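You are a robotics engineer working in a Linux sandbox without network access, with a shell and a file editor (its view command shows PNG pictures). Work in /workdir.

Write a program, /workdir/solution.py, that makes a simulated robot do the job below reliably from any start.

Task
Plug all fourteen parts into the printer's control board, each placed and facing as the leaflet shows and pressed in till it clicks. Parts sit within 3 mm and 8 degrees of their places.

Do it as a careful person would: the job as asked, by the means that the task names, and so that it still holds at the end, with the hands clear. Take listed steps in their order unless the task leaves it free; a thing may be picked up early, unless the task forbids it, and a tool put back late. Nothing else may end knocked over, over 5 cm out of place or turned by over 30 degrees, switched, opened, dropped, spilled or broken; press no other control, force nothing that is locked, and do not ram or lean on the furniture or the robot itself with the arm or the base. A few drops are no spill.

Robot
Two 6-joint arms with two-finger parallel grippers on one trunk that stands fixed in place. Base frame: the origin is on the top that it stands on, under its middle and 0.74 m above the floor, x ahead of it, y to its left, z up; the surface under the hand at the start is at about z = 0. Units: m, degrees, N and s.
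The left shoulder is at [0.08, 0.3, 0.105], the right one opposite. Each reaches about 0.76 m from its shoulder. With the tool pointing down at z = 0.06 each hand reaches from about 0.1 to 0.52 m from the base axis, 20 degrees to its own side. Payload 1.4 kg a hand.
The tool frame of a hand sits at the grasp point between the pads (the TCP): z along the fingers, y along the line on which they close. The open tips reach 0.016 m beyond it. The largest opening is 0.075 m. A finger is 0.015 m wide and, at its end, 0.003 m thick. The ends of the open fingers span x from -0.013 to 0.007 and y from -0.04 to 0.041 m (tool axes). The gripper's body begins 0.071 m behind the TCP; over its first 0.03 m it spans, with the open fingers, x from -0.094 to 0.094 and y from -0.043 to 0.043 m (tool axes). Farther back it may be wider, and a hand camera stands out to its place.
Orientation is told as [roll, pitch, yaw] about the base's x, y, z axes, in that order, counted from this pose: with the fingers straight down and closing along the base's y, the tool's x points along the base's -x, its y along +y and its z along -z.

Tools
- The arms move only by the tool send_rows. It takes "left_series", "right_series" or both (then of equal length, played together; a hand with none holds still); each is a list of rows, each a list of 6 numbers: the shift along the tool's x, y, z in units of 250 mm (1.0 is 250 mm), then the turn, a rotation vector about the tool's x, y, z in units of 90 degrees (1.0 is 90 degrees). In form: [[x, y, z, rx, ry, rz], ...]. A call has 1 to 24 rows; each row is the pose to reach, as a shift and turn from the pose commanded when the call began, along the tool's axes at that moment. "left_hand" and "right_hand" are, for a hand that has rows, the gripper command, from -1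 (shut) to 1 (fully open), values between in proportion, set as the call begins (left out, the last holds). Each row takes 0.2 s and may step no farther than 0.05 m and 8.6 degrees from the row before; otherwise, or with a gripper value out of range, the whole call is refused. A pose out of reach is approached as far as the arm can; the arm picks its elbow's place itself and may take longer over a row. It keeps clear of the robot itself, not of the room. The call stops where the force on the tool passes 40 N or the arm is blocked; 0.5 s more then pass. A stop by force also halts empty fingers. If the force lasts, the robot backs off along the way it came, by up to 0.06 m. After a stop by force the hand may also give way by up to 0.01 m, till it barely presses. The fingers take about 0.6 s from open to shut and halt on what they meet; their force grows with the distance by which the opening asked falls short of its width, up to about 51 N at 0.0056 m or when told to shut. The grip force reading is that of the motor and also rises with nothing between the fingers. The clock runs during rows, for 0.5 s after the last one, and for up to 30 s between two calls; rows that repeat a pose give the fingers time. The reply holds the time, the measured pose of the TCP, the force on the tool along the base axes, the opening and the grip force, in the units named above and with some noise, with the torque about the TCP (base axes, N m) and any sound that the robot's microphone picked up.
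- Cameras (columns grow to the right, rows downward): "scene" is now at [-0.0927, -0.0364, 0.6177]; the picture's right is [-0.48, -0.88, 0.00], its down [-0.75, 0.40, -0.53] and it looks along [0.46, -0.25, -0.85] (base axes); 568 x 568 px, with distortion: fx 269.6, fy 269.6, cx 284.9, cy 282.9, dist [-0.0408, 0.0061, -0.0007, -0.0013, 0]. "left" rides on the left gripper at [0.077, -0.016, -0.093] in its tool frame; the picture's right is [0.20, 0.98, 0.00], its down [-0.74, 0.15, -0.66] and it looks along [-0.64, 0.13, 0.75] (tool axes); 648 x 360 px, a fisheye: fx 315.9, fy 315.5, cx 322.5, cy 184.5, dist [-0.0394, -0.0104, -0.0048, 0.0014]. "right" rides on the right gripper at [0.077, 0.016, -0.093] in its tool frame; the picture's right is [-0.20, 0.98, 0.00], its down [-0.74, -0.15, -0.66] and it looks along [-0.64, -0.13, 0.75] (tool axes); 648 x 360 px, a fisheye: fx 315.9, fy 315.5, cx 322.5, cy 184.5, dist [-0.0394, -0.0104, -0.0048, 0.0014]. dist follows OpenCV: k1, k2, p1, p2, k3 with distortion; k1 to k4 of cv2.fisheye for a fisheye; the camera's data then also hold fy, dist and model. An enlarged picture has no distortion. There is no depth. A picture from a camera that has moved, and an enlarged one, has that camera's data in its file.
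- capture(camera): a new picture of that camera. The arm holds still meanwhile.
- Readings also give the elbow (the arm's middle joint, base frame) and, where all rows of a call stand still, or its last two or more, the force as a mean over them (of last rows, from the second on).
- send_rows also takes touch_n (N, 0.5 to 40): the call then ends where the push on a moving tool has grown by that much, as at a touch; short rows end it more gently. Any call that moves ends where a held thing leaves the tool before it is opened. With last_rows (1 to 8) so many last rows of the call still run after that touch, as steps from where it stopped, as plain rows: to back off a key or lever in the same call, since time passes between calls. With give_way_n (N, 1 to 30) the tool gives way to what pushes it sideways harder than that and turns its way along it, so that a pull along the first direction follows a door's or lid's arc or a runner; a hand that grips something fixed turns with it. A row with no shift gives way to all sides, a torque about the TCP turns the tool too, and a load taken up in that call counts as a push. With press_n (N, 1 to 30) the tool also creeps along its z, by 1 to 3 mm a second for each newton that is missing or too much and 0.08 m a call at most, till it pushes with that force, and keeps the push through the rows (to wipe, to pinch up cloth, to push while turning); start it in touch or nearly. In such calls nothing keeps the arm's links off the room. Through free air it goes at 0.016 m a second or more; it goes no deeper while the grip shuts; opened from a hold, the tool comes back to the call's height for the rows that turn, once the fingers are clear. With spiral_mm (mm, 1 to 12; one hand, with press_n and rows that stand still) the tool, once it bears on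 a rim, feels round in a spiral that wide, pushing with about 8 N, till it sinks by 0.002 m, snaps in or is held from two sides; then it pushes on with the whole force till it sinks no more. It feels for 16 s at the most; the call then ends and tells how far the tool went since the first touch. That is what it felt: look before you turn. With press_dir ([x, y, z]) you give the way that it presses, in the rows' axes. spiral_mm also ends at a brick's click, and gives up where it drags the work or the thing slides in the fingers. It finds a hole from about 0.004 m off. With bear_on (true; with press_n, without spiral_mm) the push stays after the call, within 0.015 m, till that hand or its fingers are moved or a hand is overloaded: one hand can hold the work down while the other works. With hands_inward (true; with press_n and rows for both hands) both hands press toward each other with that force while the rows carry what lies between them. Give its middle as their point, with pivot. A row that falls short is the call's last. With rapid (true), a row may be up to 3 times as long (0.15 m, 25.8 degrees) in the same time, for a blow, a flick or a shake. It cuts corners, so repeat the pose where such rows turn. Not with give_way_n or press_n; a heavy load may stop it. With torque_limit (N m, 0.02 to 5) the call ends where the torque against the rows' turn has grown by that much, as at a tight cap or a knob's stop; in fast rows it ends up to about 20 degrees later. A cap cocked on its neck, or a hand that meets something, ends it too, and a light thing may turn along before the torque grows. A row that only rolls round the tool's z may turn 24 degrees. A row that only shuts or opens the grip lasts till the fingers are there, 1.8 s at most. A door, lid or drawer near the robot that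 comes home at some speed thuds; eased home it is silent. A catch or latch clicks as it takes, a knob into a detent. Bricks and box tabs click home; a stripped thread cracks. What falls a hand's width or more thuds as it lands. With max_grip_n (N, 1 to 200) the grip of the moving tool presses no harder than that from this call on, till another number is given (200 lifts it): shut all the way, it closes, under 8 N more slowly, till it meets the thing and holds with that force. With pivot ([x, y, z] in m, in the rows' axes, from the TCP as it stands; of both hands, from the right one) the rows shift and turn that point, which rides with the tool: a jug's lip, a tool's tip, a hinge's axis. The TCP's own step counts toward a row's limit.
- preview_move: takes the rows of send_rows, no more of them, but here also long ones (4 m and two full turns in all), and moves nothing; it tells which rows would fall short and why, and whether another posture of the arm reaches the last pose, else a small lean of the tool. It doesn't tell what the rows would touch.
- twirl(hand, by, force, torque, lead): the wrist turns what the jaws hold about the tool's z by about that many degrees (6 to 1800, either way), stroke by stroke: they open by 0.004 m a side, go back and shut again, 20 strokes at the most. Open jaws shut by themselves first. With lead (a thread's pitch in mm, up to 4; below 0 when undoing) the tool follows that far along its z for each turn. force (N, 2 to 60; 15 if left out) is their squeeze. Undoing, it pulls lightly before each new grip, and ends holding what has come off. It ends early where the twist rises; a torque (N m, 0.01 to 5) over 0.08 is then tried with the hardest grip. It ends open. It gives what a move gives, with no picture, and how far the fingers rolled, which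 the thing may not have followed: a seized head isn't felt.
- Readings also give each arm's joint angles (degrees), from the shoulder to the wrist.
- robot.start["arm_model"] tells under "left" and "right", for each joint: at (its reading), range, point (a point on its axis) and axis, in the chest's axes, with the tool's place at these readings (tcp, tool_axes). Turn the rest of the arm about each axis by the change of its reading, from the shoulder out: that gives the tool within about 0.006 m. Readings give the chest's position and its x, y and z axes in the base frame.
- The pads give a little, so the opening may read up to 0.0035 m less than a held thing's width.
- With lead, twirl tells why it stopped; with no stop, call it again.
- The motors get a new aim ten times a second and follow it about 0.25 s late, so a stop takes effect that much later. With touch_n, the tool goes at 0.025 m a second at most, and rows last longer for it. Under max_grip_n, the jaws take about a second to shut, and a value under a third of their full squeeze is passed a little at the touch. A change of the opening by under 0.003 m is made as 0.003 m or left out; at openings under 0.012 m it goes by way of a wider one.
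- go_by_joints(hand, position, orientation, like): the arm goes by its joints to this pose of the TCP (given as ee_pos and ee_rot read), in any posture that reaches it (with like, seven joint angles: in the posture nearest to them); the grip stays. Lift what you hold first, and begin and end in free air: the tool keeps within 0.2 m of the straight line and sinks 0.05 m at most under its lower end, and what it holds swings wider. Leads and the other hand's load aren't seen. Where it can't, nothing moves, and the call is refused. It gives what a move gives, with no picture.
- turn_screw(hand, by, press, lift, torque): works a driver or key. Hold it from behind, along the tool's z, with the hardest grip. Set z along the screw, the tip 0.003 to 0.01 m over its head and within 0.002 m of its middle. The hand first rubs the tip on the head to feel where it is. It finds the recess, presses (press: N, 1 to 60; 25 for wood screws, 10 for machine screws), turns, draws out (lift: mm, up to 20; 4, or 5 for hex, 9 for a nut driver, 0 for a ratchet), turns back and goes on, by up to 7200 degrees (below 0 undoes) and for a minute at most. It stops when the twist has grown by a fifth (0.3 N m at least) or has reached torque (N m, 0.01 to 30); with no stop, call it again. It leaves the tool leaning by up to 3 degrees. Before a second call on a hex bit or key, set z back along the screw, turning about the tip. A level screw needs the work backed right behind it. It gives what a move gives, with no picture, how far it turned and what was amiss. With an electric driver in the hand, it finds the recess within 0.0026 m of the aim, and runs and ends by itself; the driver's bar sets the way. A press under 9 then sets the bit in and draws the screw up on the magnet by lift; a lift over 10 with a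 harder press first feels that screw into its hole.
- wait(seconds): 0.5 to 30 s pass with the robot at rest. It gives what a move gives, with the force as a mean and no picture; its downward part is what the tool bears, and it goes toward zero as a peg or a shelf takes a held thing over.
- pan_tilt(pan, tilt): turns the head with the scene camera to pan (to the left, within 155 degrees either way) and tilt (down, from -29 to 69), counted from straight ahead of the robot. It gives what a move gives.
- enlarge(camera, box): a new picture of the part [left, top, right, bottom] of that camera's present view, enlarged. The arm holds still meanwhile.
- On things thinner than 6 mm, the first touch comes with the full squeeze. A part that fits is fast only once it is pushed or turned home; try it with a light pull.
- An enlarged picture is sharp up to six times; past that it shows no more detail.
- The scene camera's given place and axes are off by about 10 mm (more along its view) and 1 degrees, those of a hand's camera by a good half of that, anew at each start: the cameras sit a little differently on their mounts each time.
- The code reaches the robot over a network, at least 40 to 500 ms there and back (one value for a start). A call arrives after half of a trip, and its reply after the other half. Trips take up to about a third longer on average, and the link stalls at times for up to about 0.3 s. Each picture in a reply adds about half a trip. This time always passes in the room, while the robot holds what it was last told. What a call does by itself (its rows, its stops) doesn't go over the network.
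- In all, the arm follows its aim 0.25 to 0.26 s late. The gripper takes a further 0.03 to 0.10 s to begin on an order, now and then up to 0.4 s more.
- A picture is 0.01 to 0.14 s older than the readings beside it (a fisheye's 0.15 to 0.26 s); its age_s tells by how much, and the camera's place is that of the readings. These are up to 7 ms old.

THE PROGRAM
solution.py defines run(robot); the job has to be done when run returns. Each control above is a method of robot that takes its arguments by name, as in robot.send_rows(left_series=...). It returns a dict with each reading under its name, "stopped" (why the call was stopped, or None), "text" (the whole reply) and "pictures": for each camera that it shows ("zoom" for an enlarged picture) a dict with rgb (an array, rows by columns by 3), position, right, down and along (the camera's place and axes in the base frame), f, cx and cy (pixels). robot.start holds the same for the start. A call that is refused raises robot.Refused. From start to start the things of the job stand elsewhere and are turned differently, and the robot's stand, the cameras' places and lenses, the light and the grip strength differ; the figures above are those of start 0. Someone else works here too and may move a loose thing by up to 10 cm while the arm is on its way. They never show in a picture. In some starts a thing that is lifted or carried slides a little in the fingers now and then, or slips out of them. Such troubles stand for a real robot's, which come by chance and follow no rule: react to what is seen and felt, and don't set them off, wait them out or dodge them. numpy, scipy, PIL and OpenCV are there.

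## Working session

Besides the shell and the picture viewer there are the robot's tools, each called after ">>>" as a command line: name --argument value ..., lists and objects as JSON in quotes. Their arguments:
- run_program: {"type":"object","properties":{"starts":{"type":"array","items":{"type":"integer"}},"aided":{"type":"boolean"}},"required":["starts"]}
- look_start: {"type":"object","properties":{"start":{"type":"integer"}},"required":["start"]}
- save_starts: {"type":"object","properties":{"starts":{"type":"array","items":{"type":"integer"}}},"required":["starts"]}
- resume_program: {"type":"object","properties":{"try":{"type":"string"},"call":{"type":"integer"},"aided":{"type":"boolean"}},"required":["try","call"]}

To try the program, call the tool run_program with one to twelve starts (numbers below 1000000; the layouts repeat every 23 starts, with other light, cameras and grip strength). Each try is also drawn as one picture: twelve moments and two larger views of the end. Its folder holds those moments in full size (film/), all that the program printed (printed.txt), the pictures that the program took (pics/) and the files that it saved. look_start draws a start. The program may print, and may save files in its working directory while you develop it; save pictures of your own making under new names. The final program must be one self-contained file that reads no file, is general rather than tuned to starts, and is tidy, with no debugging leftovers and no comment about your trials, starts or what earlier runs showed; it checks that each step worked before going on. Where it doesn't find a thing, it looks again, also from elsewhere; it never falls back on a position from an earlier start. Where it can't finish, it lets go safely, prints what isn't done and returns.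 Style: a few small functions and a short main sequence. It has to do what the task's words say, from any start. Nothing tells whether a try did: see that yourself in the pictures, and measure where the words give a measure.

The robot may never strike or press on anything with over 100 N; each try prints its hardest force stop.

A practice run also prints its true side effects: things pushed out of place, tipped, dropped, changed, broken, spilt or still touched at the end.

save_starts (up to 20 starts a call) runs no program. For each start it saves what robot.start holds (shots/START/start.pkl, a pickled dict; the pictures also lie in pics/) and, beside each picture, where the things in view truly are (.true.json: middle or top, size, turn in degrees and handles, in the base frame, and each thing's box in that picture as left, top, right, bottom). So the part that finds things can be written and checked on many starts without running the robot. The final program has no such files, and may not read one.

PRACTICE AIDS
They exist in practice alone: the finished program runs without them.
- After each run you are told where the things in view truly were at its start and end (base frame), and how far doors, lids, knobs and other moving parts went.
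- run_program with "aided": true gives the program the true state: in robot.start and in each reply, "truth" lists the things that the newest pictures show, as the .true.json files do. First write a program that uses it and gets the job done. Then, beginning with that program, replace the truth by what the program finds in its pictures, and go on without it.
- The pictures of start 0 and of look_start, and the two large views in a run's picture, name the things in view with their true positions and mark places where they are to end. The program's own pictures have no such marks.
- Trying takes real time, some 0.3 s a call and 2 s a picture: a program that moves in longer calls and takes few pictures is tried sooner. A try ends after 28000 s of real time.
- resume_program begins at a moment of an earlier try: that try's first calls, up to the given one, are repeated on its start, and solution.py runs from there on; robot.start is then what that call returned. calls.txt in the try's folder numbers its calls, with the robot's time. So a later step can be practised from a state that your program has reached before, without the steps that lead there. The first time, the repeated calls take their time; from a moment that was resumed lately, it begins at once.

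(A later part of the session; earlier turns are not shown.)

```bash
cd /workdir; cat src/e_*.py src/f_*.py
```

```text
# ---------------------------------------------------------------- planning

# How far the fingers are open when they shove a part.
RAKE = 8
# With the elbow folded farther than this, the hand comes too near the shoulder.
FOLDED = 63.5 * DEGREE
# The orientations in which a part can rest, with their costs: in a holder, upright, lying, on its head.
FACES = [*[(0, np.eye(3))] * 2, *[(200, spin(axis, a)) for axis in (0, 1) for a in (-90, 90)], (1000, spin(0, 180))]
HOLDER, UPRIGHT = 0, 1
Move = namedtuple("Move", "tool hold width opening goal goes_in plugs")


@cache
def grasps(kind):
    """All ways to hold a part: the tool's pose in the part's frame, the width, a cost and the number of its slope."""
    found, offsets = [], grid(range(-9, 4, 3), np.arange(5, 16 + kind.radius))
    for axis, y in enumerate(np.eye(3)):
        ticks = [np.arange(-size / 2 + 0.4, size / 2, 1.2) for size in kind.size]
        cells = grid(*ticks[:axis], [0], *ticks[axis + 1:])
        off = abs(cells[:, None] + kind.centre - kind.body.mean(1)) * (1 - y)
        within = (off <= np.maximum(kind.body[:, 1] - kind.body[:, 0], 1.3) / 2).all(2)
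        ends = [np.where(within, s * kind.body[:, k, axis], -99).max(1) for k, s in enumerate((-1, 1))]
        for side, slope in product((0, 1), range(0, 360, 5)):
            z, closing = spin(axis, slope) @ ([1, 0, 0] if axis == 2 else -UP), y * (-1) ** side
            R = np.stack([np.cross(closing, z), closing, z], 1)
            x, deep = np.moveaxis(cells @ R[:, ::2] + offsets[:, None], -1, 0)
            inset = np.minimum(np.minimum(15.7 - deep, 5.3 - x), 0.75 * (x + 5.6) + 0.66 * (15.7 - deep))
            outer, near = np.array([[np.where(inset > -gap, end, -99).max(1) for end in ends] for gap in (1.8, 3.5)])
            pads = [(inset > 0) & (deep > 0) & (end > most[:, None] - 0.4) for end, most in zip(ends, outer)]
            area = 1.44 * np.minimum(pads[0].sum(1), pads[1].sum(1))
            for k in np.nonzero((area > 17) & (np.where(pads[0], inset, 0).max(1) > 1.8) & (outer[0] > -99))[0]:
                at = kind.centre * (1 - y) + y * (outer[1][k] - outer[0][k]) / 2 - R[:, ::2] @ offsets[k]
                middles = [cells[pad[k]].mean(0) for pad in pads]
                cost = (600 / min(area[k], 90) + 2 * (near - outer)[:, k].sum()
                        + norm(sum(middles) * [2, 2, 0.5]) / 2 + 2 * norm(middles[0] - middles[1]))
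                found.append((pose(R, at), outer[0][k] + outer[1][k], cost, (2 * axis + side) * 72 + slope // 5))
    return [np.array(column) for column in zip(*found)]


def cheapest(costs, groups, count):
    """The numbers of the cheapest few of each group, the cheapest first."""
    order = np.argsort(costs)
    return order[np.tril(groups[order] == groups[order, None]).sum(1) <= count]


def reaches(arm, tools):
    q = arm.solve(tools, 0)
    return np.isfinite(q + arm.solve(lifted(tools, HOVER), 0))[..., 0] & (q[..., 2] < FOLDED)


def strain(arm, tools):
    """A cost for a bent wrist and a tightly folded elbow, infinite out of reach."""
    q = arm.solve(tools)
    fold = np.maximum((q[..., 2] - FOLDED) / DEGREE + 8, 0)
    return np.where(reaches(arm, tools), abs(q) @ [0, 0, 0, 3, 3, 3] + 7 * fold, np.inf)


def handiest(arm, tools, costs=0):
    """The cheapest and least straining of the poses that the tool can visit."""
    costs = costs + strain(arm, tools)
    for k in np.argsort(costs):
        if np.isfinite(costs[k]) and arm.can_visit(tools[k]):
            return tools[k]
    raise Hitch("out of reach")


def repeats(tools, tried):
    """How often each pose of the tool, or one much like it, has been tried."""
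    return sum((angle(tools, T) < 25) & (norm(tools[..., :3, 3] - T[:3, 3], axis=-1) < 25) for T in tried)


def resting(kind, face):
    """The part's pose as it rests on a face, with its middle over the origin."""
    T = pose(FACES[face][1]) @ shift(-kind.centre)
    return shift(-UP * place(T, kind.points)[:, 2].min()) @ T


class Planner:
    """Finds moves for a part at the pose T, among the things in the room. It shuns the grasps already tried."""

    def __init__(self, arm, room, kind, T, seat, tried):
        self.arm, self.room, self.kind, self.T, self.seat, self.tried = arm, room, kind, T, seat, tried
        self.holds, self.widths, costs, self.slopes = grasps(kind)
        edgewise, by_faces = (kind is CARD) & (self.widths > 10), (kind is TERMINAL) & (self.widths < 16)
        self.costs, self.places = costs + 1000 * edgewise + 40 * by_faces, {}

    def picks(self, tools):
        """Which of the grasps can be made with the tool at these poses: numbers, costs, tools and openings."""
        turns = (self.T @ self.holds)[:, :3, :3].swapaxes(1, 2) @ tools[:, :3, :3]
        skew = np.arccos(np.clip(turns[:, 1, 1], -1, 1)) / DEGREE
        crooked = angle(turns, np.eye(3)) - skew
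        k = np.nonzero(tools[:, 2, 2] < -0.7)[0]
        k = k[reaches(self.arm, tools[k])]
        shut = self.room.clearance(tools[k], self.widths[k], 1)
        k, shut = k[shut > 0.3], shut[shut > 0.3]
        extra, openings = np.full(len(k), np.inf), np.zeros(len(k))
        for gap, margin, cost in ((7, 5, 0), (4.5, 2, 8), (2.5, 1, 20)):
            opening = np.maximum(self.widths[k] + 2 * gap + skew[k] * self.kind.radius / 50, 13)
            j = np.nonzero(np.isinf(extra))[0]
            j = j[self.room.clearance(tools[k[j]], opening[j], margin) > 0.3]
            extra[j], openings[j] = cost + skew[k[j]] / 2, opening[j]
        over_rim = self.room.clearance(tools[k], openings, 1) > shut + 1.5
        extra += 15 * over_rim * np.maximum(4 - shut, 0) + 60 * (1 + tools[k, 2, 2])
        extra += 2 * crooked[k] + 110 * repeats(tools[k], self.tried)
        ok = np.isfinite(extra)
        return k[ok], (self.costs[k] + extra)[ok], tools[k[ok]], openings[ok]

    def best_goal(self, k, goals, costs, margin, play=0):
        """The cheapest of the goals to which grasp k can take the part, but for some play in height; or None."""
        tools = shift(play * UP) @ goals @ self.holds[k]
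        costs = costs + strain(self.arm, tools)
        j = np.argsort(costs)[:min(np.isfinite(costs).sum(), 200)]
        for opening in (self.widths[k] + 2 * margin + 5, self.widths[k]):
            j = j[self.room.clearance(tools[j], opening, margin) > 0.5]
        return next((goals[i] for i in j[:12] if self.arm.can_visit(tools[i])), None)

    def plug_in(self, k, costs):
        """The cheapest way to plug the part in with one of the grasps k: cost, which, goal, whether it goes in."""
        j = np.nonzero(self.holds[k, 2, 2] < -0.98)[0]
        holds, widths, ways = self.holds[k[j]], self.widths[k[j]], []
        for seat in self.seat @ self.kind.turns if len(j) else ():
            tools = seat @ holds
            clear = np.minimum(*[self.room.clearance(tools, widths + gaps, 1) for gaps in (0, 7)])
            total = (costs[j] + 3000 * (1 + holds[:, 2, 2]) + strain(self.arm, tools) + angle(seat, self.T) / 30
                     + np.where(clear < 0, np.inf, 15 * np.maximum(4.5 - clear, 0)))
            ways += [(total[i], i, seat) for i in cheapest(total, self.slopes[k[j]] // 72, 1) if total[i] < np.inf]
        for cost, i, seat in sorted(ways, key=lambda way: way[0]):
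            if self.arm.can_visit(seat @ holds[i]):
                return cost, j[i], seat, True
        return np.inf, None, None, False

    def tilts(self, k, costs, face):
        """The ways to set the part on a face, as (cost, which grasp, face, tilt); a little tilt rights itself."""
        (price, R), kind, holds = FACES[face], self.kind, self.holds[k]
        held, sizes = face == HOLDER, abs(R) @ kind.size
        topples = 90 if held else np.degrees(np.arctan2(sizes[:2].min(), sizes[2]))
        price, most = price + 25 * max(22 - topples, 0), min(5 * int(topples / 9), 45 if face > UPRIGHT else 10)
        for axis, tilt in product(R[:2], range(-most, most + 1, 5)):
            lean = nudge(np.r_[0, 0, 0, axis * tilt * DEGREE], UP * kind.depth / 2)
            lean = shift(R[2] * ((kind.points @ R[2]).min() - (place(lean, kind.points) @ R[2]).min())) @ lean
            rows = (resting(kind, face) @ lean @ holds)[:, 2]
            ok = (abs(holds[:, :3, 1] @ axis) > 0.9) & (rows[:, 2] < -0.7) & (rows @ TIPS > 5 * held).all(1)
            for j in np.nonzero(ok)[0][cheapest(costs[ok], self.slopes[k[ok]], 3)]:
                yield costs[j] + price + tilt ** 2 / 8 + 60 * (1 + rows[j, 2]), j, face, lean

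    def set_down(self, k, costs, faces):
        """Likewise, the cheapest way to set the part on one of the faces."""
        faces = [face for face in faces if face != HOLDER or self.kind in HOLDERS]
        options = [option for face in faces for option in self.tilts(k, costs, face)]
        for cost, j, face, lean in sorted(options, key=lambda option: option[0]):
            held = face == HOLDER
            if face not in self.places:
                self.places[face] = self.holders() if held else self.free_places(face)
            poses, prices = self.places[face]
            goal = self.best_goal(k[j], poses @ lean, prices, *((1, 2.5) if held else (5, 0)))
            if goal is not None:
                return cost, j, goal, held
        return np.inf, None, None, False

    def onward(self, face):
        """The best grasps of the part as it rests on a face, with the cost of what they lead to."""
        rows = (resting(self.kind, face) @ self.holds)[:, 2]
        k = np.nonzero((abs(rows[:, 1]) < 0.05) & (rows[:, 2] < -0.76) & (rows @ TIPS > 0.5).all(1))[0]
        costs = self.costs + 300 * (1 + self.holds[:, 2, 2])
        for best in k[cheapest(costs[k], self.slopes[k], 1)[:4]]:
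            alike = k[self.slopes[k] == self.slopes[best]]
            cost, j, goal, _ = (self.plug_in(alike, costs[alike]) if face == UPRIGHT else
                                self.set_down(alike, costs[alike], (HOLDER, UPRIGHT)))
            yield (best, costs[best] + 300) if goal is None else (alike[j], cost)

    def holders(self):
        """The part's poses in the empty holders, with costs."""
        poses = np.array([pose(spin(2, yaw), slot) for slot in HOLDERS[self.kind] for yaw in (-90, 90)])
        poses = poses[self.room.under(poses[:, :3, 3], 14) < 20]
        return poses, norm(poses[:, :3, 3] - self.arm.foot[:3, 3], axis=1) / 20

    def free_places(self, face):
        """The part's poses on a face in free, level places from which it can be taken on, with costs."""
        room = self.room
        spots, costs = room.free_spots(self.arm.foot)
        costs += norm(spots - self.T[:3, 3], axis=1) / 40
        costs += 15 * sum(norm(spots - T[:3, 3], axis=1) < 50 for T in self.tried)
        turned = np.array([pose(spin(2, yaw)) for yaw in range(0, 360, 15)]) @ resting(self.kind, face)
        poses = np.vstack([shift(spot) @ turned for spot in spots])
        onward = [np.where(room.clearance(poses @ self.holds[k], self.widths[k] + 14, 6) > 0, cost, np.inf)
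                  + strain(self.arm, poses @ self.holds[k]) for k, cost in self.onward(face)]
        costs = np.repeat(costs, len(turned)) + np.min(onward, 0)
        return poses[np.isfinite(costs)], costs[np.isfinite(costs)]

    def attempts(self):
        """The tool's poses for all grasps: square to the part, then ever more askew, so that the fingers turn it."""
        tools, pivot = self.T @ self.holds, place(self.T, UP * self.kind.depth / 2)
        righted = nudge(np.r_[0, 0, 0, np.cross(self.T[:3, 2], UP)], pivot) @ tools
        yield [righted] * int(self.T[2, 2] > 0.96) or [tools]
        for rolls, yaws in (((-10, 0, 10), (-20, 0, 20)), ((-22, 22), (-35, -15, 0, 15, 35))):
            yield [tools @ nudge(np.radians([0, 0, 0, roll, 0, yaw]), PAD) for roll, yaw in product(rolls, yaws)]

    def best_move(self, k, costs, tools, openings):
        """Into the socket, else upright, else to a handier place, with one of these picks; or None."""
        for _ in range(5):
            best = plug = self.plug_in(k, costs)
            if plug[0] > 300:
                best = min(plug, self.set_down(k, costs + 150, range(len(FACES))), key=lambda way: way[0])
            _, j, goal, goes_in = best
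            if goal is None:
                break
            if self.arm.can_visit(tools[j]):
                return Move(tools[j], self.holds[k[j]], self.widths[k[j]], openings[j], goal, goes_in, best is plug)
            costs[angle(tools, tools[j]) < 15] = np.inf
        return None

    def next_move(self):
        """The best move; None if the fingers can't get at the part."""
        picks = (map(np.concatenate, zip(*map(self.picks, attempt))) for attempt in self.attempts())
        return next(filter(None, (self.best_move(*some) for some in picks)), None)


def shoves(arm, room, kind, T):
    """The ways to push a part to a handier place, the best first: the tool's pose behind it, and the shift."""
    points, centre, ways = place(T, kind.points), place(T, kind.centre), []
    spots, costs = room.free_spots(arm.foot)
    rakes = LOOKS @ shift(-TIP)
    rakes[:, 2, 3] += abs(rakes[:, 2, :2]) @ (5.6, 2.8 + RAKE / 2) + np.ptp(points[:, 2]) / 6
    for yaw, length in product(range(0, 360, 15), (50, 90, 140)):
        ahead = spin(2, yaw)[:, 0]
        path = np.array([shift(far * ahead) for far in np.linspace(0, length, 12)])
        gaps = room.above(path, points, 0)
        if gaps.min() > gaps[0] - 1:
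            behind = (points - centre) @ np.transpose([ahead, UP])
            tools = shift(centre + (behind.min(0) - (11, 0)) @ [ahead, UP]) @ rakes[abs(rakes[:, :3, 0] @ ahead) > 0.7]
            tools = tools[reaches(arm, tools) & reaches(arm, path[-1] @ tools)]
            cost = min(costs + norm(spots - place(path[-1], centre), axis=1) / 4)
            ways += [(cost + 30 * (1 + tool[2, 2]), tool, path[-1])
                     for tool in tools[room.clearance(path[:, None] @ tools, RAKE, 1).min(0) > 0]]
    return [way[1:] for way in sorted(ways, key=lambda way: way[0])]


# ---------------------------------------------------------------- looking

# How far the case may be from where it is thought to be: it can slide and turn, but stays on the mat.
SLIDING = (4, 4, 1, 0.3, 0.3, 2)


class Job:
    """The working arm and the idle one, and what is known of the case and the parts."""

    def __init__(self, robot):
        self.robot, self.loose, self.seated = robot, list(STOCK), []
        self.gains = white_balance(robot.start["pictures"]["scene"]["rgb"])
        self.case, self.world = np.eye(4), shift((-300, 0, 0))
        along_table = [shift((0, y, 0)) for y in range(-450, 451, 150)]
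        self.world = inv(slide(self.head_picture(), BENCH, (30, 15, 5), along_table)) @ self.world
        self.origin = inv(self.world)[:3, 3] * (1 - UP)
        self.arm, self.idle = sorted((Arm(robot, side, self.origin) for side in ("left", "right")),
                                     key=lambda arm: norm(arm.foot[:3, 3]))
        self.random = np.random.default_rng(0)

    def fixed(self):
        """The mat, the case and the parts that are plugged in."""
        return [(GROUND, np.eye(4)), (CASE, self.case), *[(kind, self.case @ seat) for kind, seat in self.seated]]

    def room(self, *more):
        return Room(self.origin, [*self.fixed(), *self.loose, *more])

    def unknown_room(self):
        """A room in which parts may lie anywhere."""
        return self.room((Shape([block("grey", 10, 0, 0, 55, 400, 800)]), np.eye(4)))

    def head_picture(self, box=None):
        reply = self.robot.enlarge(camera="scene", box=box) if box else self.robot.capture(camera="scene")
        picture = Picture(reply["pictures"]["zoom" if box else "scene"], self.gains)
        picture.camera, picture.things = self.world @ picture.told, self.fixed()
        return picture


def calibrate(job):
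    """Look at the bench from very different postures to learn the arm's errors."""
    arm, room = job.arm, job.unknown_room()
    options = np.vstack([arm.views(room, target, 65)[0] for target in grid((-20, 40), (-60, 0, 60), [56])])
    options = options[((arm.tool(options) @ arm.lens())[:, 2, 2] < -0.7) & (options[:, 1] > -45 * DEGREE)]
    chosen = [options[norm(options - [options[:, 0].mean(), 0, 0, 1.4, 0, 0], axis=1).argmin()]]
    while len(chosen) < 11:
        chosen.append(options[norm((options[:, None] - chosen) * [1, 1, 1, 1, 2, 0.6], axis=2).min(1).argmax()])
    while chosen:
        nearest = abs(np.array(chosen) - arm.q).max(1).argmin() if arm.sightings else 0
        with suppress(Hitch):
            arm.travel(room, chosen.pop(nearest), 75)
            picture = arm.picture([])
            T = slide(picture, BENCH, (12, 4) if len(arm.sightings) < 4 else ())
            T, information, match = fit([picture], BENCH, T, (12, 8, 5, 3, 2, 1, 1), (15, 4))
            if len(arm.sightings) > 5:
                arm.see_tips(picture)
            if match > 0.3:
                arm.sight(inv(T) @ picture.camera, information)
    if len(arm.sightings) < 4:
        raise Hitch("the hand's camera doesn't find the board")
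    arm.foot, arm.errors[:3] = arm.foot @ shift(arm.errors[:3]), 0
    job.origin = (arm.base - arm.foot)[:3, 3] * (1 - UP)


def touch_down(job):
    """Touch a free spot, to learn how far the fingertips are from the camera."""
    arm, room = job.arm, job.room()
    spots, costs = room.free_spots(arm.foot)
    for spot in spots[np.argsort(costs + norm(spots, axis=1) / 40)[:30:10]]:
        tools = np.array([pose(spin(2, yaw) @ DOWN, spot + TIP) for yaw in range(0, 360, 30)])
        with suppress(Hitch):
            tool = handiest(arm, tools, -10 * room.clearance(tools, 20, 8))
            arm.travel(room, arm.solve(lifted(tool, HOVER)), 20, SHAKE)
            arm.reach(lifted(tool, -6))
            touch, miss = [*arm.q, *TIP, spot[2] - 0.2, 0.3], arm.miss(tool)[2]
            arm.glide(lifted(tool, HOVER), 8)
            if abs(miss) < 4.5:
                arm.heights.append(touch)
                return arm.refit()


def park(job):
    """Take the arms out of the head's view and each other's way."""
    for arm, swing in ((job.idle, 20), (job.arm, 115)):
        goal = np.radians([np.sign(arm.base[1, 3]) * swing, 0, 8, 80, 0, 0])
        if abs(arm.q - goal).max() > 8 * DEGREE:
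            with suppress(Hitch):
                arm.travel(job.room() if arm.heights else job.unknown_room(), goal, 75, SHAKE)


def gather(job, pictures, regions, kinds):
    """The parts that the pictures show, each let down along its line of sight till it rests on something."""
    wanted = Counter(kind for kind, _ in STEPS if kind in kinds) - Counter(kind for kind, _ in job.seated)
    seen = [(*result, kind, picture) for picture, points in zip(pictures, regions)
            for kind in wanted for result in spot(picture, kind, points)]
    bare, parts = Room(job.origin, job.fixed()), []
    for _, _, T, kind, picture in sorted(seen, key=lambda result: -result[0]):
        odds, area = rate([picture], kind, T)
        poses = np.array([shift(unit(T[:3, 3] - picture.camera[:3, 3]) * far) @ T for far in range(-40, 30)])
        part = kind, poses[np.argmax([*(bare.above(poses, kind.points, -1)[:-1] < 0), True])]
        if wanted[kind] and odds > max(700 if kind is FAN else 80, area / 2) and not overlaps(part, parts):
            wanted[kind] -= 1
            parts.append(part)
            for other in pictures:
                other.things = [*other.things, (kind, T)]
    return parts


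def apart(*parts):
    return norm(np.subtract(*[place(T, kind.centre) for kind, T in parts]))


def overlaps(part, others):
    return any(apart(part, other) < 18 for other in others)


def region(centre, half):
    xs, ys = (np.arange(c - h, c + h, 2) for c, h in zip(centre, half))
    return grid(xs[xs < 214], ys, [15]).reshape(-1, len(ys), 3)


def find_case(job, wide, tiles):
    """Correct the head's pictures by the mat, then find the case in them."""
    T = slide(wide, GROUND, (5,))
    job.world = inv(fit(tiles, GROUND, T, (14, 9, 6, 4, 2.5, 1.5), (15, 1.5))[0]) @ job.world
    for picture in (wide, *tiles):
        picture.camera = job.world @ picture.told
    fits = [fit(tiles, CASE, T, (6, 4, 2.5, 1.5), SLIDING)
            for T in (job.case, slide(wide, CASE, (35, 15, 10, 10, 4), [job.case]))]
    job.case = level(max(fits, key=lambda result: result[2])[0])
    for picture in tiles:
        picture.things = job.fixed()


def survey(job):
    """Find the case and the loose parts from the head. The known parts stay on the list, as they may be hidden."""
    park(job)
    wide, centres = job.head_picture(), grid([0], (-270, 0, 270), [0])
    tiles = [job.head_picture(wide.box(centre, 270)) for centre in centres]
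    find_case(job, wide, tiles)
    for part in gather(job, tiles, [region(centre, (230, 155)) for centre in centres], KINDS - {FAN}):
        if not overlaps(part, [old for old in job.loose if old[0] is part[0]]):
            job.loose.append(part)


def sweep(job, kind, near):
    """Search with the hand's camera, which also sees behind things, and yield the poses of what it finds."""
    arm, room = job.arm, job.unknown_room()
    for target in sorted(grid((-130, 0, 130), range(-350, 351, 140), [56]), key=lambda target: norm(target - near)):
        q, ways = arm.views(room, target, 65)
        with suppress(Hitch):
            if len(q):
                arm.travel(room, q[np.argmin(abs(q - arm.q).max(1) - 4 * ways[:, 2])], 75)
                picture = arm.picture([(STAND, shift(-job.origin)), *job.fixed()])
                yield from (T for _, T in gather(job, [picture], [region(target, (130, 130))], {kind}))


def close_picture(job, kind, T, earlier):
    """A close picture of the part, from a side from which the earlier ones don't show it."""
    arm, centre = job.arm, place(T, kind.centre)
    q, ways = arm.views(job.room(), centre, 60)
    had = np.reshape([unit(picture.camera[:3, 3] - centre) for picture in earlier], (-1, 3))
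    shown = np.maximum(abs(ways @ T[:3, 1:3]), abs(had @ T[:3, 1:3]).max(0, initial=0))
    costs = (5 * abs(ways[:, 2] - 0.8) + 15 * np.maximum(ways @ had.T - 0.75, 0).sum(1)
             + 5 * np.maximum(0.55 - shown, 0).sum(1) * (len(kind.turns) == 1) * len(had)
             + 2 * np.maximum(-0.6 - q[:, 1], 0) + abs(q - arm.q) @ [1, 1, 1, 0.7, 0.7, 0.5])
    for posture in q[np.argsort(costs + job.random.uniform(0, 0.4, len(q)))]:
        if arm.is_free(posture):
            arm.travel(job.room((kind, T)), posture, 75)
            return arm.picture(job.fixed(), centre, kind.radius + 16)
    raise Hitch("no view of the part")


def locate(pictures, kind, guess):
    """The part's pose in two close pictures."""
    first, second = (guesses(picture, kind, place(guess, kind.centre), 12, 4) for picture in pictures)
    centre = crossing(pictures, [place(poses[0], kind.centre) for poses in (first, second)])
    poses = [shift(centre - place(T, kind.centre)) @ T for T in (guess, *first, *second)]
    odds, area, T = best_poses(pictures, kind, poses)[0]
    if odds < 60 or odds / area + 3 * fit(pictures, kind, T, (0.4,))[2] < 1.25:
        raise Hitch("the part isn't there")
    return min(T @ kind.turns, key=lambda T: angle(T, guess))


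def rested(job, pictures, kind, T):
    """The pose moved along the line of sight onto what lies below. A part flat on the ground corrects the arm."""
    arm, room, centre = job.arm, Room(job.origin, job.fixed()), place(T, kind.centre)
    flat = nudge(np.r_[0, 0, 0, np.cross(T[:3, :3] @ np.rint(T[2, :3]), UP)], centre) @ T
    gap, ray = room.above(flat, kind.points, -1), centre - np.mean([picture.camera[:3, 3] for picture in pictures], 0)
    if abs(T[2, :3]).max() < 0.993 or not -6 < gap < 3.5:
        flat, gap = T, min(room.above(T, kind.points, -3), 0)
    elif room.under(centre, 15) <= MAT:
        arm.heights += [[*p.q, *place(inv(arm.tool(p.q)), centre), centre[2] - gap, 1] for p in pictures]
        arm.refit()
    return shift(-gap * ray / ray[2]) @ flat


def look(job, kind, guess):
    """The part's pose, from close by. More pictures are taken while it is in doubt which way round it is."""
    pictures = [close_picture(job, kind, guess, [])]
    pictures.append(close_picture(job, kind, guess, pictures))
    T = locate(pictures, kind, guess)
    odds = sum(rate_flips(picture, kind, T) for picture in pictures)
    while np.diff(np.sort(odds))[-1] < 70 and len(pictures) < 4:
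        pictures.append(close_picture(job, kind, T, pictures))
        odds += rate_flips(pictures[-1], kind, T)
    return rested(job, pictures[:2], kind, T @ kind.flips[odds.argmax()])


def candidates(job, kind, last):
    """Yield where a part of this kind may be: where one is known, where the head sees one, where the hand does."""
    def known():
        job.loose.sort(key=lambda part: (part[0] is not kind, apart(part, (kind, last))))
        while job.loose and job.loose[0][0] is kind:
            yield job.loose.pop(0)[1]

    for last in known():
        if not job.arm.is_cramped(last):
            yield last
        job.loose.append((kind, last))
        break
    survey(job)
    yield from known()
    yield from sweep(job, kind, last[:3, 3])


def find(job, kind, last):
    """The pose of the loose part of this kind nearest to the last one, taken off the list; None if there is none."""
    for guess in candidates(job, kind, last):
        with suppress(Hitch):
            T = guess if job.arm.is_cramped(guess) else look(job, kind, guess)
            job.loose = [part for part in job.loose if not overlaps(part, [(kind, T)])]
            return T
    return None


def shows(job, kind, T):
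    """Whether a close picture, or a second from elsewhere, shows the part at this pose and facing its way."""
    pictures = []
    for _ in range(2):
        with suppress(Hitch):
            pictures.append(close_picture(job, kind, T, pictures))
            flips = rate_flips(pictures[-1], kind, T)
            if flips[0] > max(flips.max() - 150, 0):
                return True
    return False
```

```bash
cd /workdir; cat src/g_*.py src/h_*.py
```

```text
# ---------------------------------------------------------------- handling

# The sideways forces with which a part feels for its socket, and the downward ones that press it home, in N.
SWAYS, PRESSES = (2.5, 3.5, 4.5), (8, 13, 18, 23, 28, 32)


def let_go(job, width):
    """Open as wide as there is room for, and draw the hand up."""
    arm, room = job.arm, job.room()
    arm.load = np.zeros((1, 3))
    wide = room.clearance(arm.tool(), width + 14, 2) > min(room.clearance(arm.tool(), width + 6, 2), 1) - 0.5
    arm.fingers_to(max(width + (14 if wide else 6), 13))
    arm.glide(lifted(arm.tool(), HOVER), 8)


def take(job, kind, T, move):
    """Grip the part, lift it and return the hold as it came out. For a low grip the tips go down till they touch."""
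    arm, room = job.arm, job.room()
    low = room.clearance(move.tool, move.opening, 0) < 2
    arm.travel(job.room((kind, T)), arm.solve(lifted(move.tool, HOVER)), move.opening, SHAKE)
    arm.reach(lifted(move.tool, -1.5 * low))
    if norm(arm.miss(move.tool)) < 6:
        arm.fingers_to(0)
    if not -4 < arm.opening - move.width < 2.5:
        let_go(job, move.opening - 6)
        raise Hitch("the fingers didn't get the part")
    hold = move.hold @ nudge(offset(inv(T @ move.hold) @ arm.tool(), PAD) * [1, 0, 1, 0, 1, 0], PAD)
    arm.load = place(inv(hold), kind.points[::8])
    arm.glide(lifted(move.tool, HOVER), 8)
    return hold


def put(job, tool, width):
    """Set the held part down."""
    job.arm.travel(job.room(), job.arm.solve(lifted(tool, HOVER)), None, SHAKE)
    job.arm.reach(lifted(tool, -2))
    if norm(job.arm.miss(tool)) > 10:
        raise Hitch("the part doesn't come down")
    let_go(job, width)


def in_hand(picture, tool, kind, hold):
    """The pose of the held part. One that has slid or turned far between the pads has to be gripped anew."""
    closing = abs(hold[:3, 1])
    slides = [tool @ nudge(np.array([4 * k, 0, 3 * k, 0, tilt * DEGREE, 0]), PAD) @ inv(hold)
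              for k, tilt in product((0, -1, 1, -2, 2), (0, -12, 12))]
    fits = [fit([picture], kind, T, (3, 2, 1, 0.6, 0.4), np.r_[1.5 - 0.7 * closing, 2 + 2 * closing]) for T in slides]
    odds, areas = np.transpose([rate([picture], kind, T) for T, _, _ in fits])
    scores = odds / (areas[0] + 1) + [2 * match for _, _, match in fits]
    T = fits[scores.argmax() * (scores.max() > scores[0] + 0.5)][0]
    if norm(offset(inv(tool) @ T @ hold, PAD)[:3]) > 5.5 or angle(T @ hold, tool) > 12:
        raise Hitch("the part has slid in the fingers")
    flips = rate_flips(picture, kind, T)
    if flips.max() > max(flips[0], 0) + 150:
        raise Hitch("the part is held the wrong way round")
    return T


def aim(job, kind, move, seat):
    """From one picture of the held part over its seat on the case or the mat, the pose of the tool that seats it."""
    arm = job.arm
    shape, was, doubt = (CASE, job.case, SLIDING) if move.plugs else (GROUND, np.eye(4), (1, 0.3))
    picture = arm.picture(job.fixed() + job.loose, place(was @ seat, UP * 25), 55)
    T = in_hand(picture, arm.tool(), kind, move.hold)
    picture.things.append((kind, T))
    fits = [fit([picture], shape, was, (*wide, 3, 2, 1, 0.6), doubt) for wide in ((), (7, 5))]
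    seen, _, match = max(fits, key=lambda result: result[2])
    if move.plugs:
        if match < 0.25:
            raise Hitch("the board isn't where it was")
        job.case = level(seen)
    return seen @ seat @ inv(T) @ arm.tool()


def wiggle(arm, tool, point, sway):
    """Push a point on the tool down lightly, twisting to and fro about it while a sideways push circles round."""
    turns = np.radians(np.arange(45, 721, 45))
    size = sway * np.minimum(np.minimum(turns, turns[-1] - turns) / 2, 1)
    twists = [nudge(np.r_[np.zeros(5), a], place(tool, point)) @ tool for a in size * np.sin(1.5 * turns) / 100]
    forces = np.stack([size * np.cos(turns), size * np.sin(turns), np.full(len(turns), -4.5)], 1)
    arm.send(arm.solve(np.array(twists)) + arm.leaning(tool, point, forces))


def press(arm, tool, point):
    """Push straight down, ever more firmly, till a latch clicks or the tool slips off."""
    clicks, q = arm.clicks, arm.solve(tool)
    with suppress(Hitch):
        for force in PRESSES:
            *aside, height = arm.miss(tool)
            if arm.clicks > clicks or norm(aside) > 6 or height < -7:
                break
            arm.send(q + arm.leaning(tool, point, np.outer(np.subtract(force, (3, 1, 0, 0)), -UP)))
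    arm.send(np.linspace(arm.aim, q, 4)[[1, 2, 3, 3]])


def work_in(arm, kind, move, tool):
    """Work the part into its holder, or into its socket and press it home. Says whether it is in."""
    clicks, point = arm.clicks, inv(move.hold)[:3, 3]
    arm.dip(shift((kind.depth - 1) * UP) @ tool)
    with suppress(Hitch):
        arm.glide(tool, 3)
        for sway in SWAYS:
            if arm.miss(tool)[2] > kind.depth - 3.5:
                wiggle(arm, tool, point, sway)
    if move.plugs and norm(arm.miss(tool)[:2]) < 3 and arm.clicks <= clicks:
        press(arm, tool, point)
    else:
        arm.send([arm.solve(tool)] * 2)
    *aside, height = arm.miss(tool)
    return arm.clicks > clicks or norm(aside) < 3 and height < (2.5 if move.plugs else kind.depth - 2.2)


def insert(job, kind, move):
    """Put the held part into its socket or holder and let go. The retries go by the line of sight, the least sure."""
    arm, seat = job.arm, inv(job.case) @ move.goal if move.plugs else move.goal
    arm.travel(job.room(), arm.solve(lifted(move.goal @ move.hold, HOVER)))
    sight = unit(((arm.tool() @ arm.lens())[:3, 3] - move.goal[:3, 3]) * (1 - UP))
    for aside in (0, 1.3, -1.3):
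        tool = shift(aside * sight) @ aim(job, kind, move, seat)
        if work_in(arm, kind, move, tool):
            return let_go(job, move.width)
        arm.glide(lifted(tool, HOVER))
        arm.send(arm.aim + SHORT_SHAKE)
        arm.aim = arm.q
    raise Hitch("the part doesn't go in")


def push_home(job, kind, seat):
    """Press a part that stands in its socket home with the shut fingertips."""
    arm, T = job.arm, job.case @ seat
    tools = np.array([T @ pose(spin(2, yaw) @ DOWN, UP * kind.size[2] + TIP) for yaw in range(0, 360, 90)])
    arm.fingers_to(0)
    tool = handiest(arm, tools)
    arm.travel(job.room((kind, T)), arm.solve(lifted(tool, HOVER)), None, SHAKE)
    arm.reach(tool)
    press(arm, tool, TIP)
    arm.glide(lifted(tool, HOVER), 8)


def shove(job, kind, T, tool, way):
    """Push a part along the table with the fingertips."""
    arm = job.arm
    arm.travel(job.room((kind, T)), arm.solve(lifted(tool, HOVER)), RAKE, SHAKE)
    arm.reach(tool)
    arm.glide(way @ tool, 4)
    arm.glide(lifted(shift(-6 * unit(way[:3, 3])) @ way @ tool, HOVER), 8)


def carry_out(job, kind, T, move):
    """Make a move. After a hitch, a part that is still held goes back to where it came from."""
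    arm = job.arm
    try:
        move = move._replace(hold=take(job, kind, T, move))
        if move.goes_in:
            insert(job, kind, move)
        else:
            put(job, move.goal @ move.hold, move.width)
    except Hitch:
        with suppress(Hitch):
            if arm.load.any() and arm.opening > 1.5:
                put(job, move.tool, move.width)
        if arm.load.any() or arm.opening < 10:
            let_go(job, move.width)
        raise


# ---------------------------------------------------------------- the job

def in_socket(kind, T, seat, mm=4, degrees=15):
    """Whether the part stands in this seat's socket, facing the right way."""
    *aside, height = place(T, kind.centre) - place(seat, kind.centre)
    return norm(aside) < mm and height < 1.5 * mm and angle(T @ kind.turns, seat).min() < degrees


def advance(job, kind, T, seat, tried):
    """Make the part's next move, or shove it where grips are wanting or keep failing. Returns its new pose."""
    arm, room = job.arm, job.room()
    arm.fingers_to(38)
    move = None if arm.is_cramped(T) else Planner(arm, room, kind, T, seat, tried).next_move()
    if move is None or repeats(move.tool, tried) > 1:
        arm.fingers_to(RAKE)
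        for tool, way in shoves(arm, room, kind, T)[:300]:
            if arm.can_visit(tool, way @ tool):
                shove(job, kind, T, tool, way)
                return way @ T
    if move is None:
        raise Hitch("the fingers can't get at the part")
    tried.append(move.tool)
    carry_out(job, kind, T, move)
    return move.goal


def any_one(job, kind, seat):
    """Where to go on after a hitch: with a part that lies at the socket, else with any of its kind."""
    poses = [T for other, T in job.loose if other is kind]
    return min(poses, key=lambda T: job.random.random() * (norm(T[:3, 3] - seat[:3, 3]) > 30), default=seat)


def work_on(job, kind, seat):
    """Move a part of this kind till it clicks in, or sits true in its socket and won't. Says whether it is in."""
    clicks, last, tried, pushed, shaken = job.arm.clicks, job.case @ seat, [], False, False
    for _ in range(16):
        try:
            if shaken:
                survey(job)
                last = any_one(job, kind, job.case @ seat)
            last, shaken = find(job, kind, last), False
            if last is None:
                return False
            if pushed and in_socket(kind, last, job.case @ seat, 1.8, 4):
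                return True
            pushed = not pushed and in_socket(kind, last, job.case @ seat)
            if pushed:
                push_home(job, kind, seat)
            else:
                last = advance(job, kind, last, job.case @ seat, tried)
        except Hitch:
            shaken = True
        if job.arm.clicks > clicks:
            return True
        job.loose.append((kind, last))
    return False


def install(job, kind, seat):
    """Plug in a part and look at it. Says whether its socket is filled."""
    if not work_on(job, kind, seat):
        return False
    if not shows(job, kind, job.case @ seat):
        print(f"A {kind.name} doesn't seem to sit as the leaflet shows.")
    job.seated.append((kind, seat))
    return True


def run(robot):
    job, left = Job(robot), STEPS
    try:
        calibrate(job)
        survey(job)
        touch_down(job)
        for _ in range(2):
            left = [(kind, seat) for kind, seat in left if not install(job, kind, seat)]
        for kind, seat in job.seated:
            if job.arm.clicks < len(job.seated):
                with suppress(Hitch):
                    push_home(job, kind, seat)
        park(job)
    except Hitch as hitch:
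        print("Stopped:", hitch)
    print(f"{job.arm.clicks} of {len(STEPS)} parts clicked home.")
    if left:
        print("Not plugged in:", ", ".join(kind.name for kind, _ in left))
```

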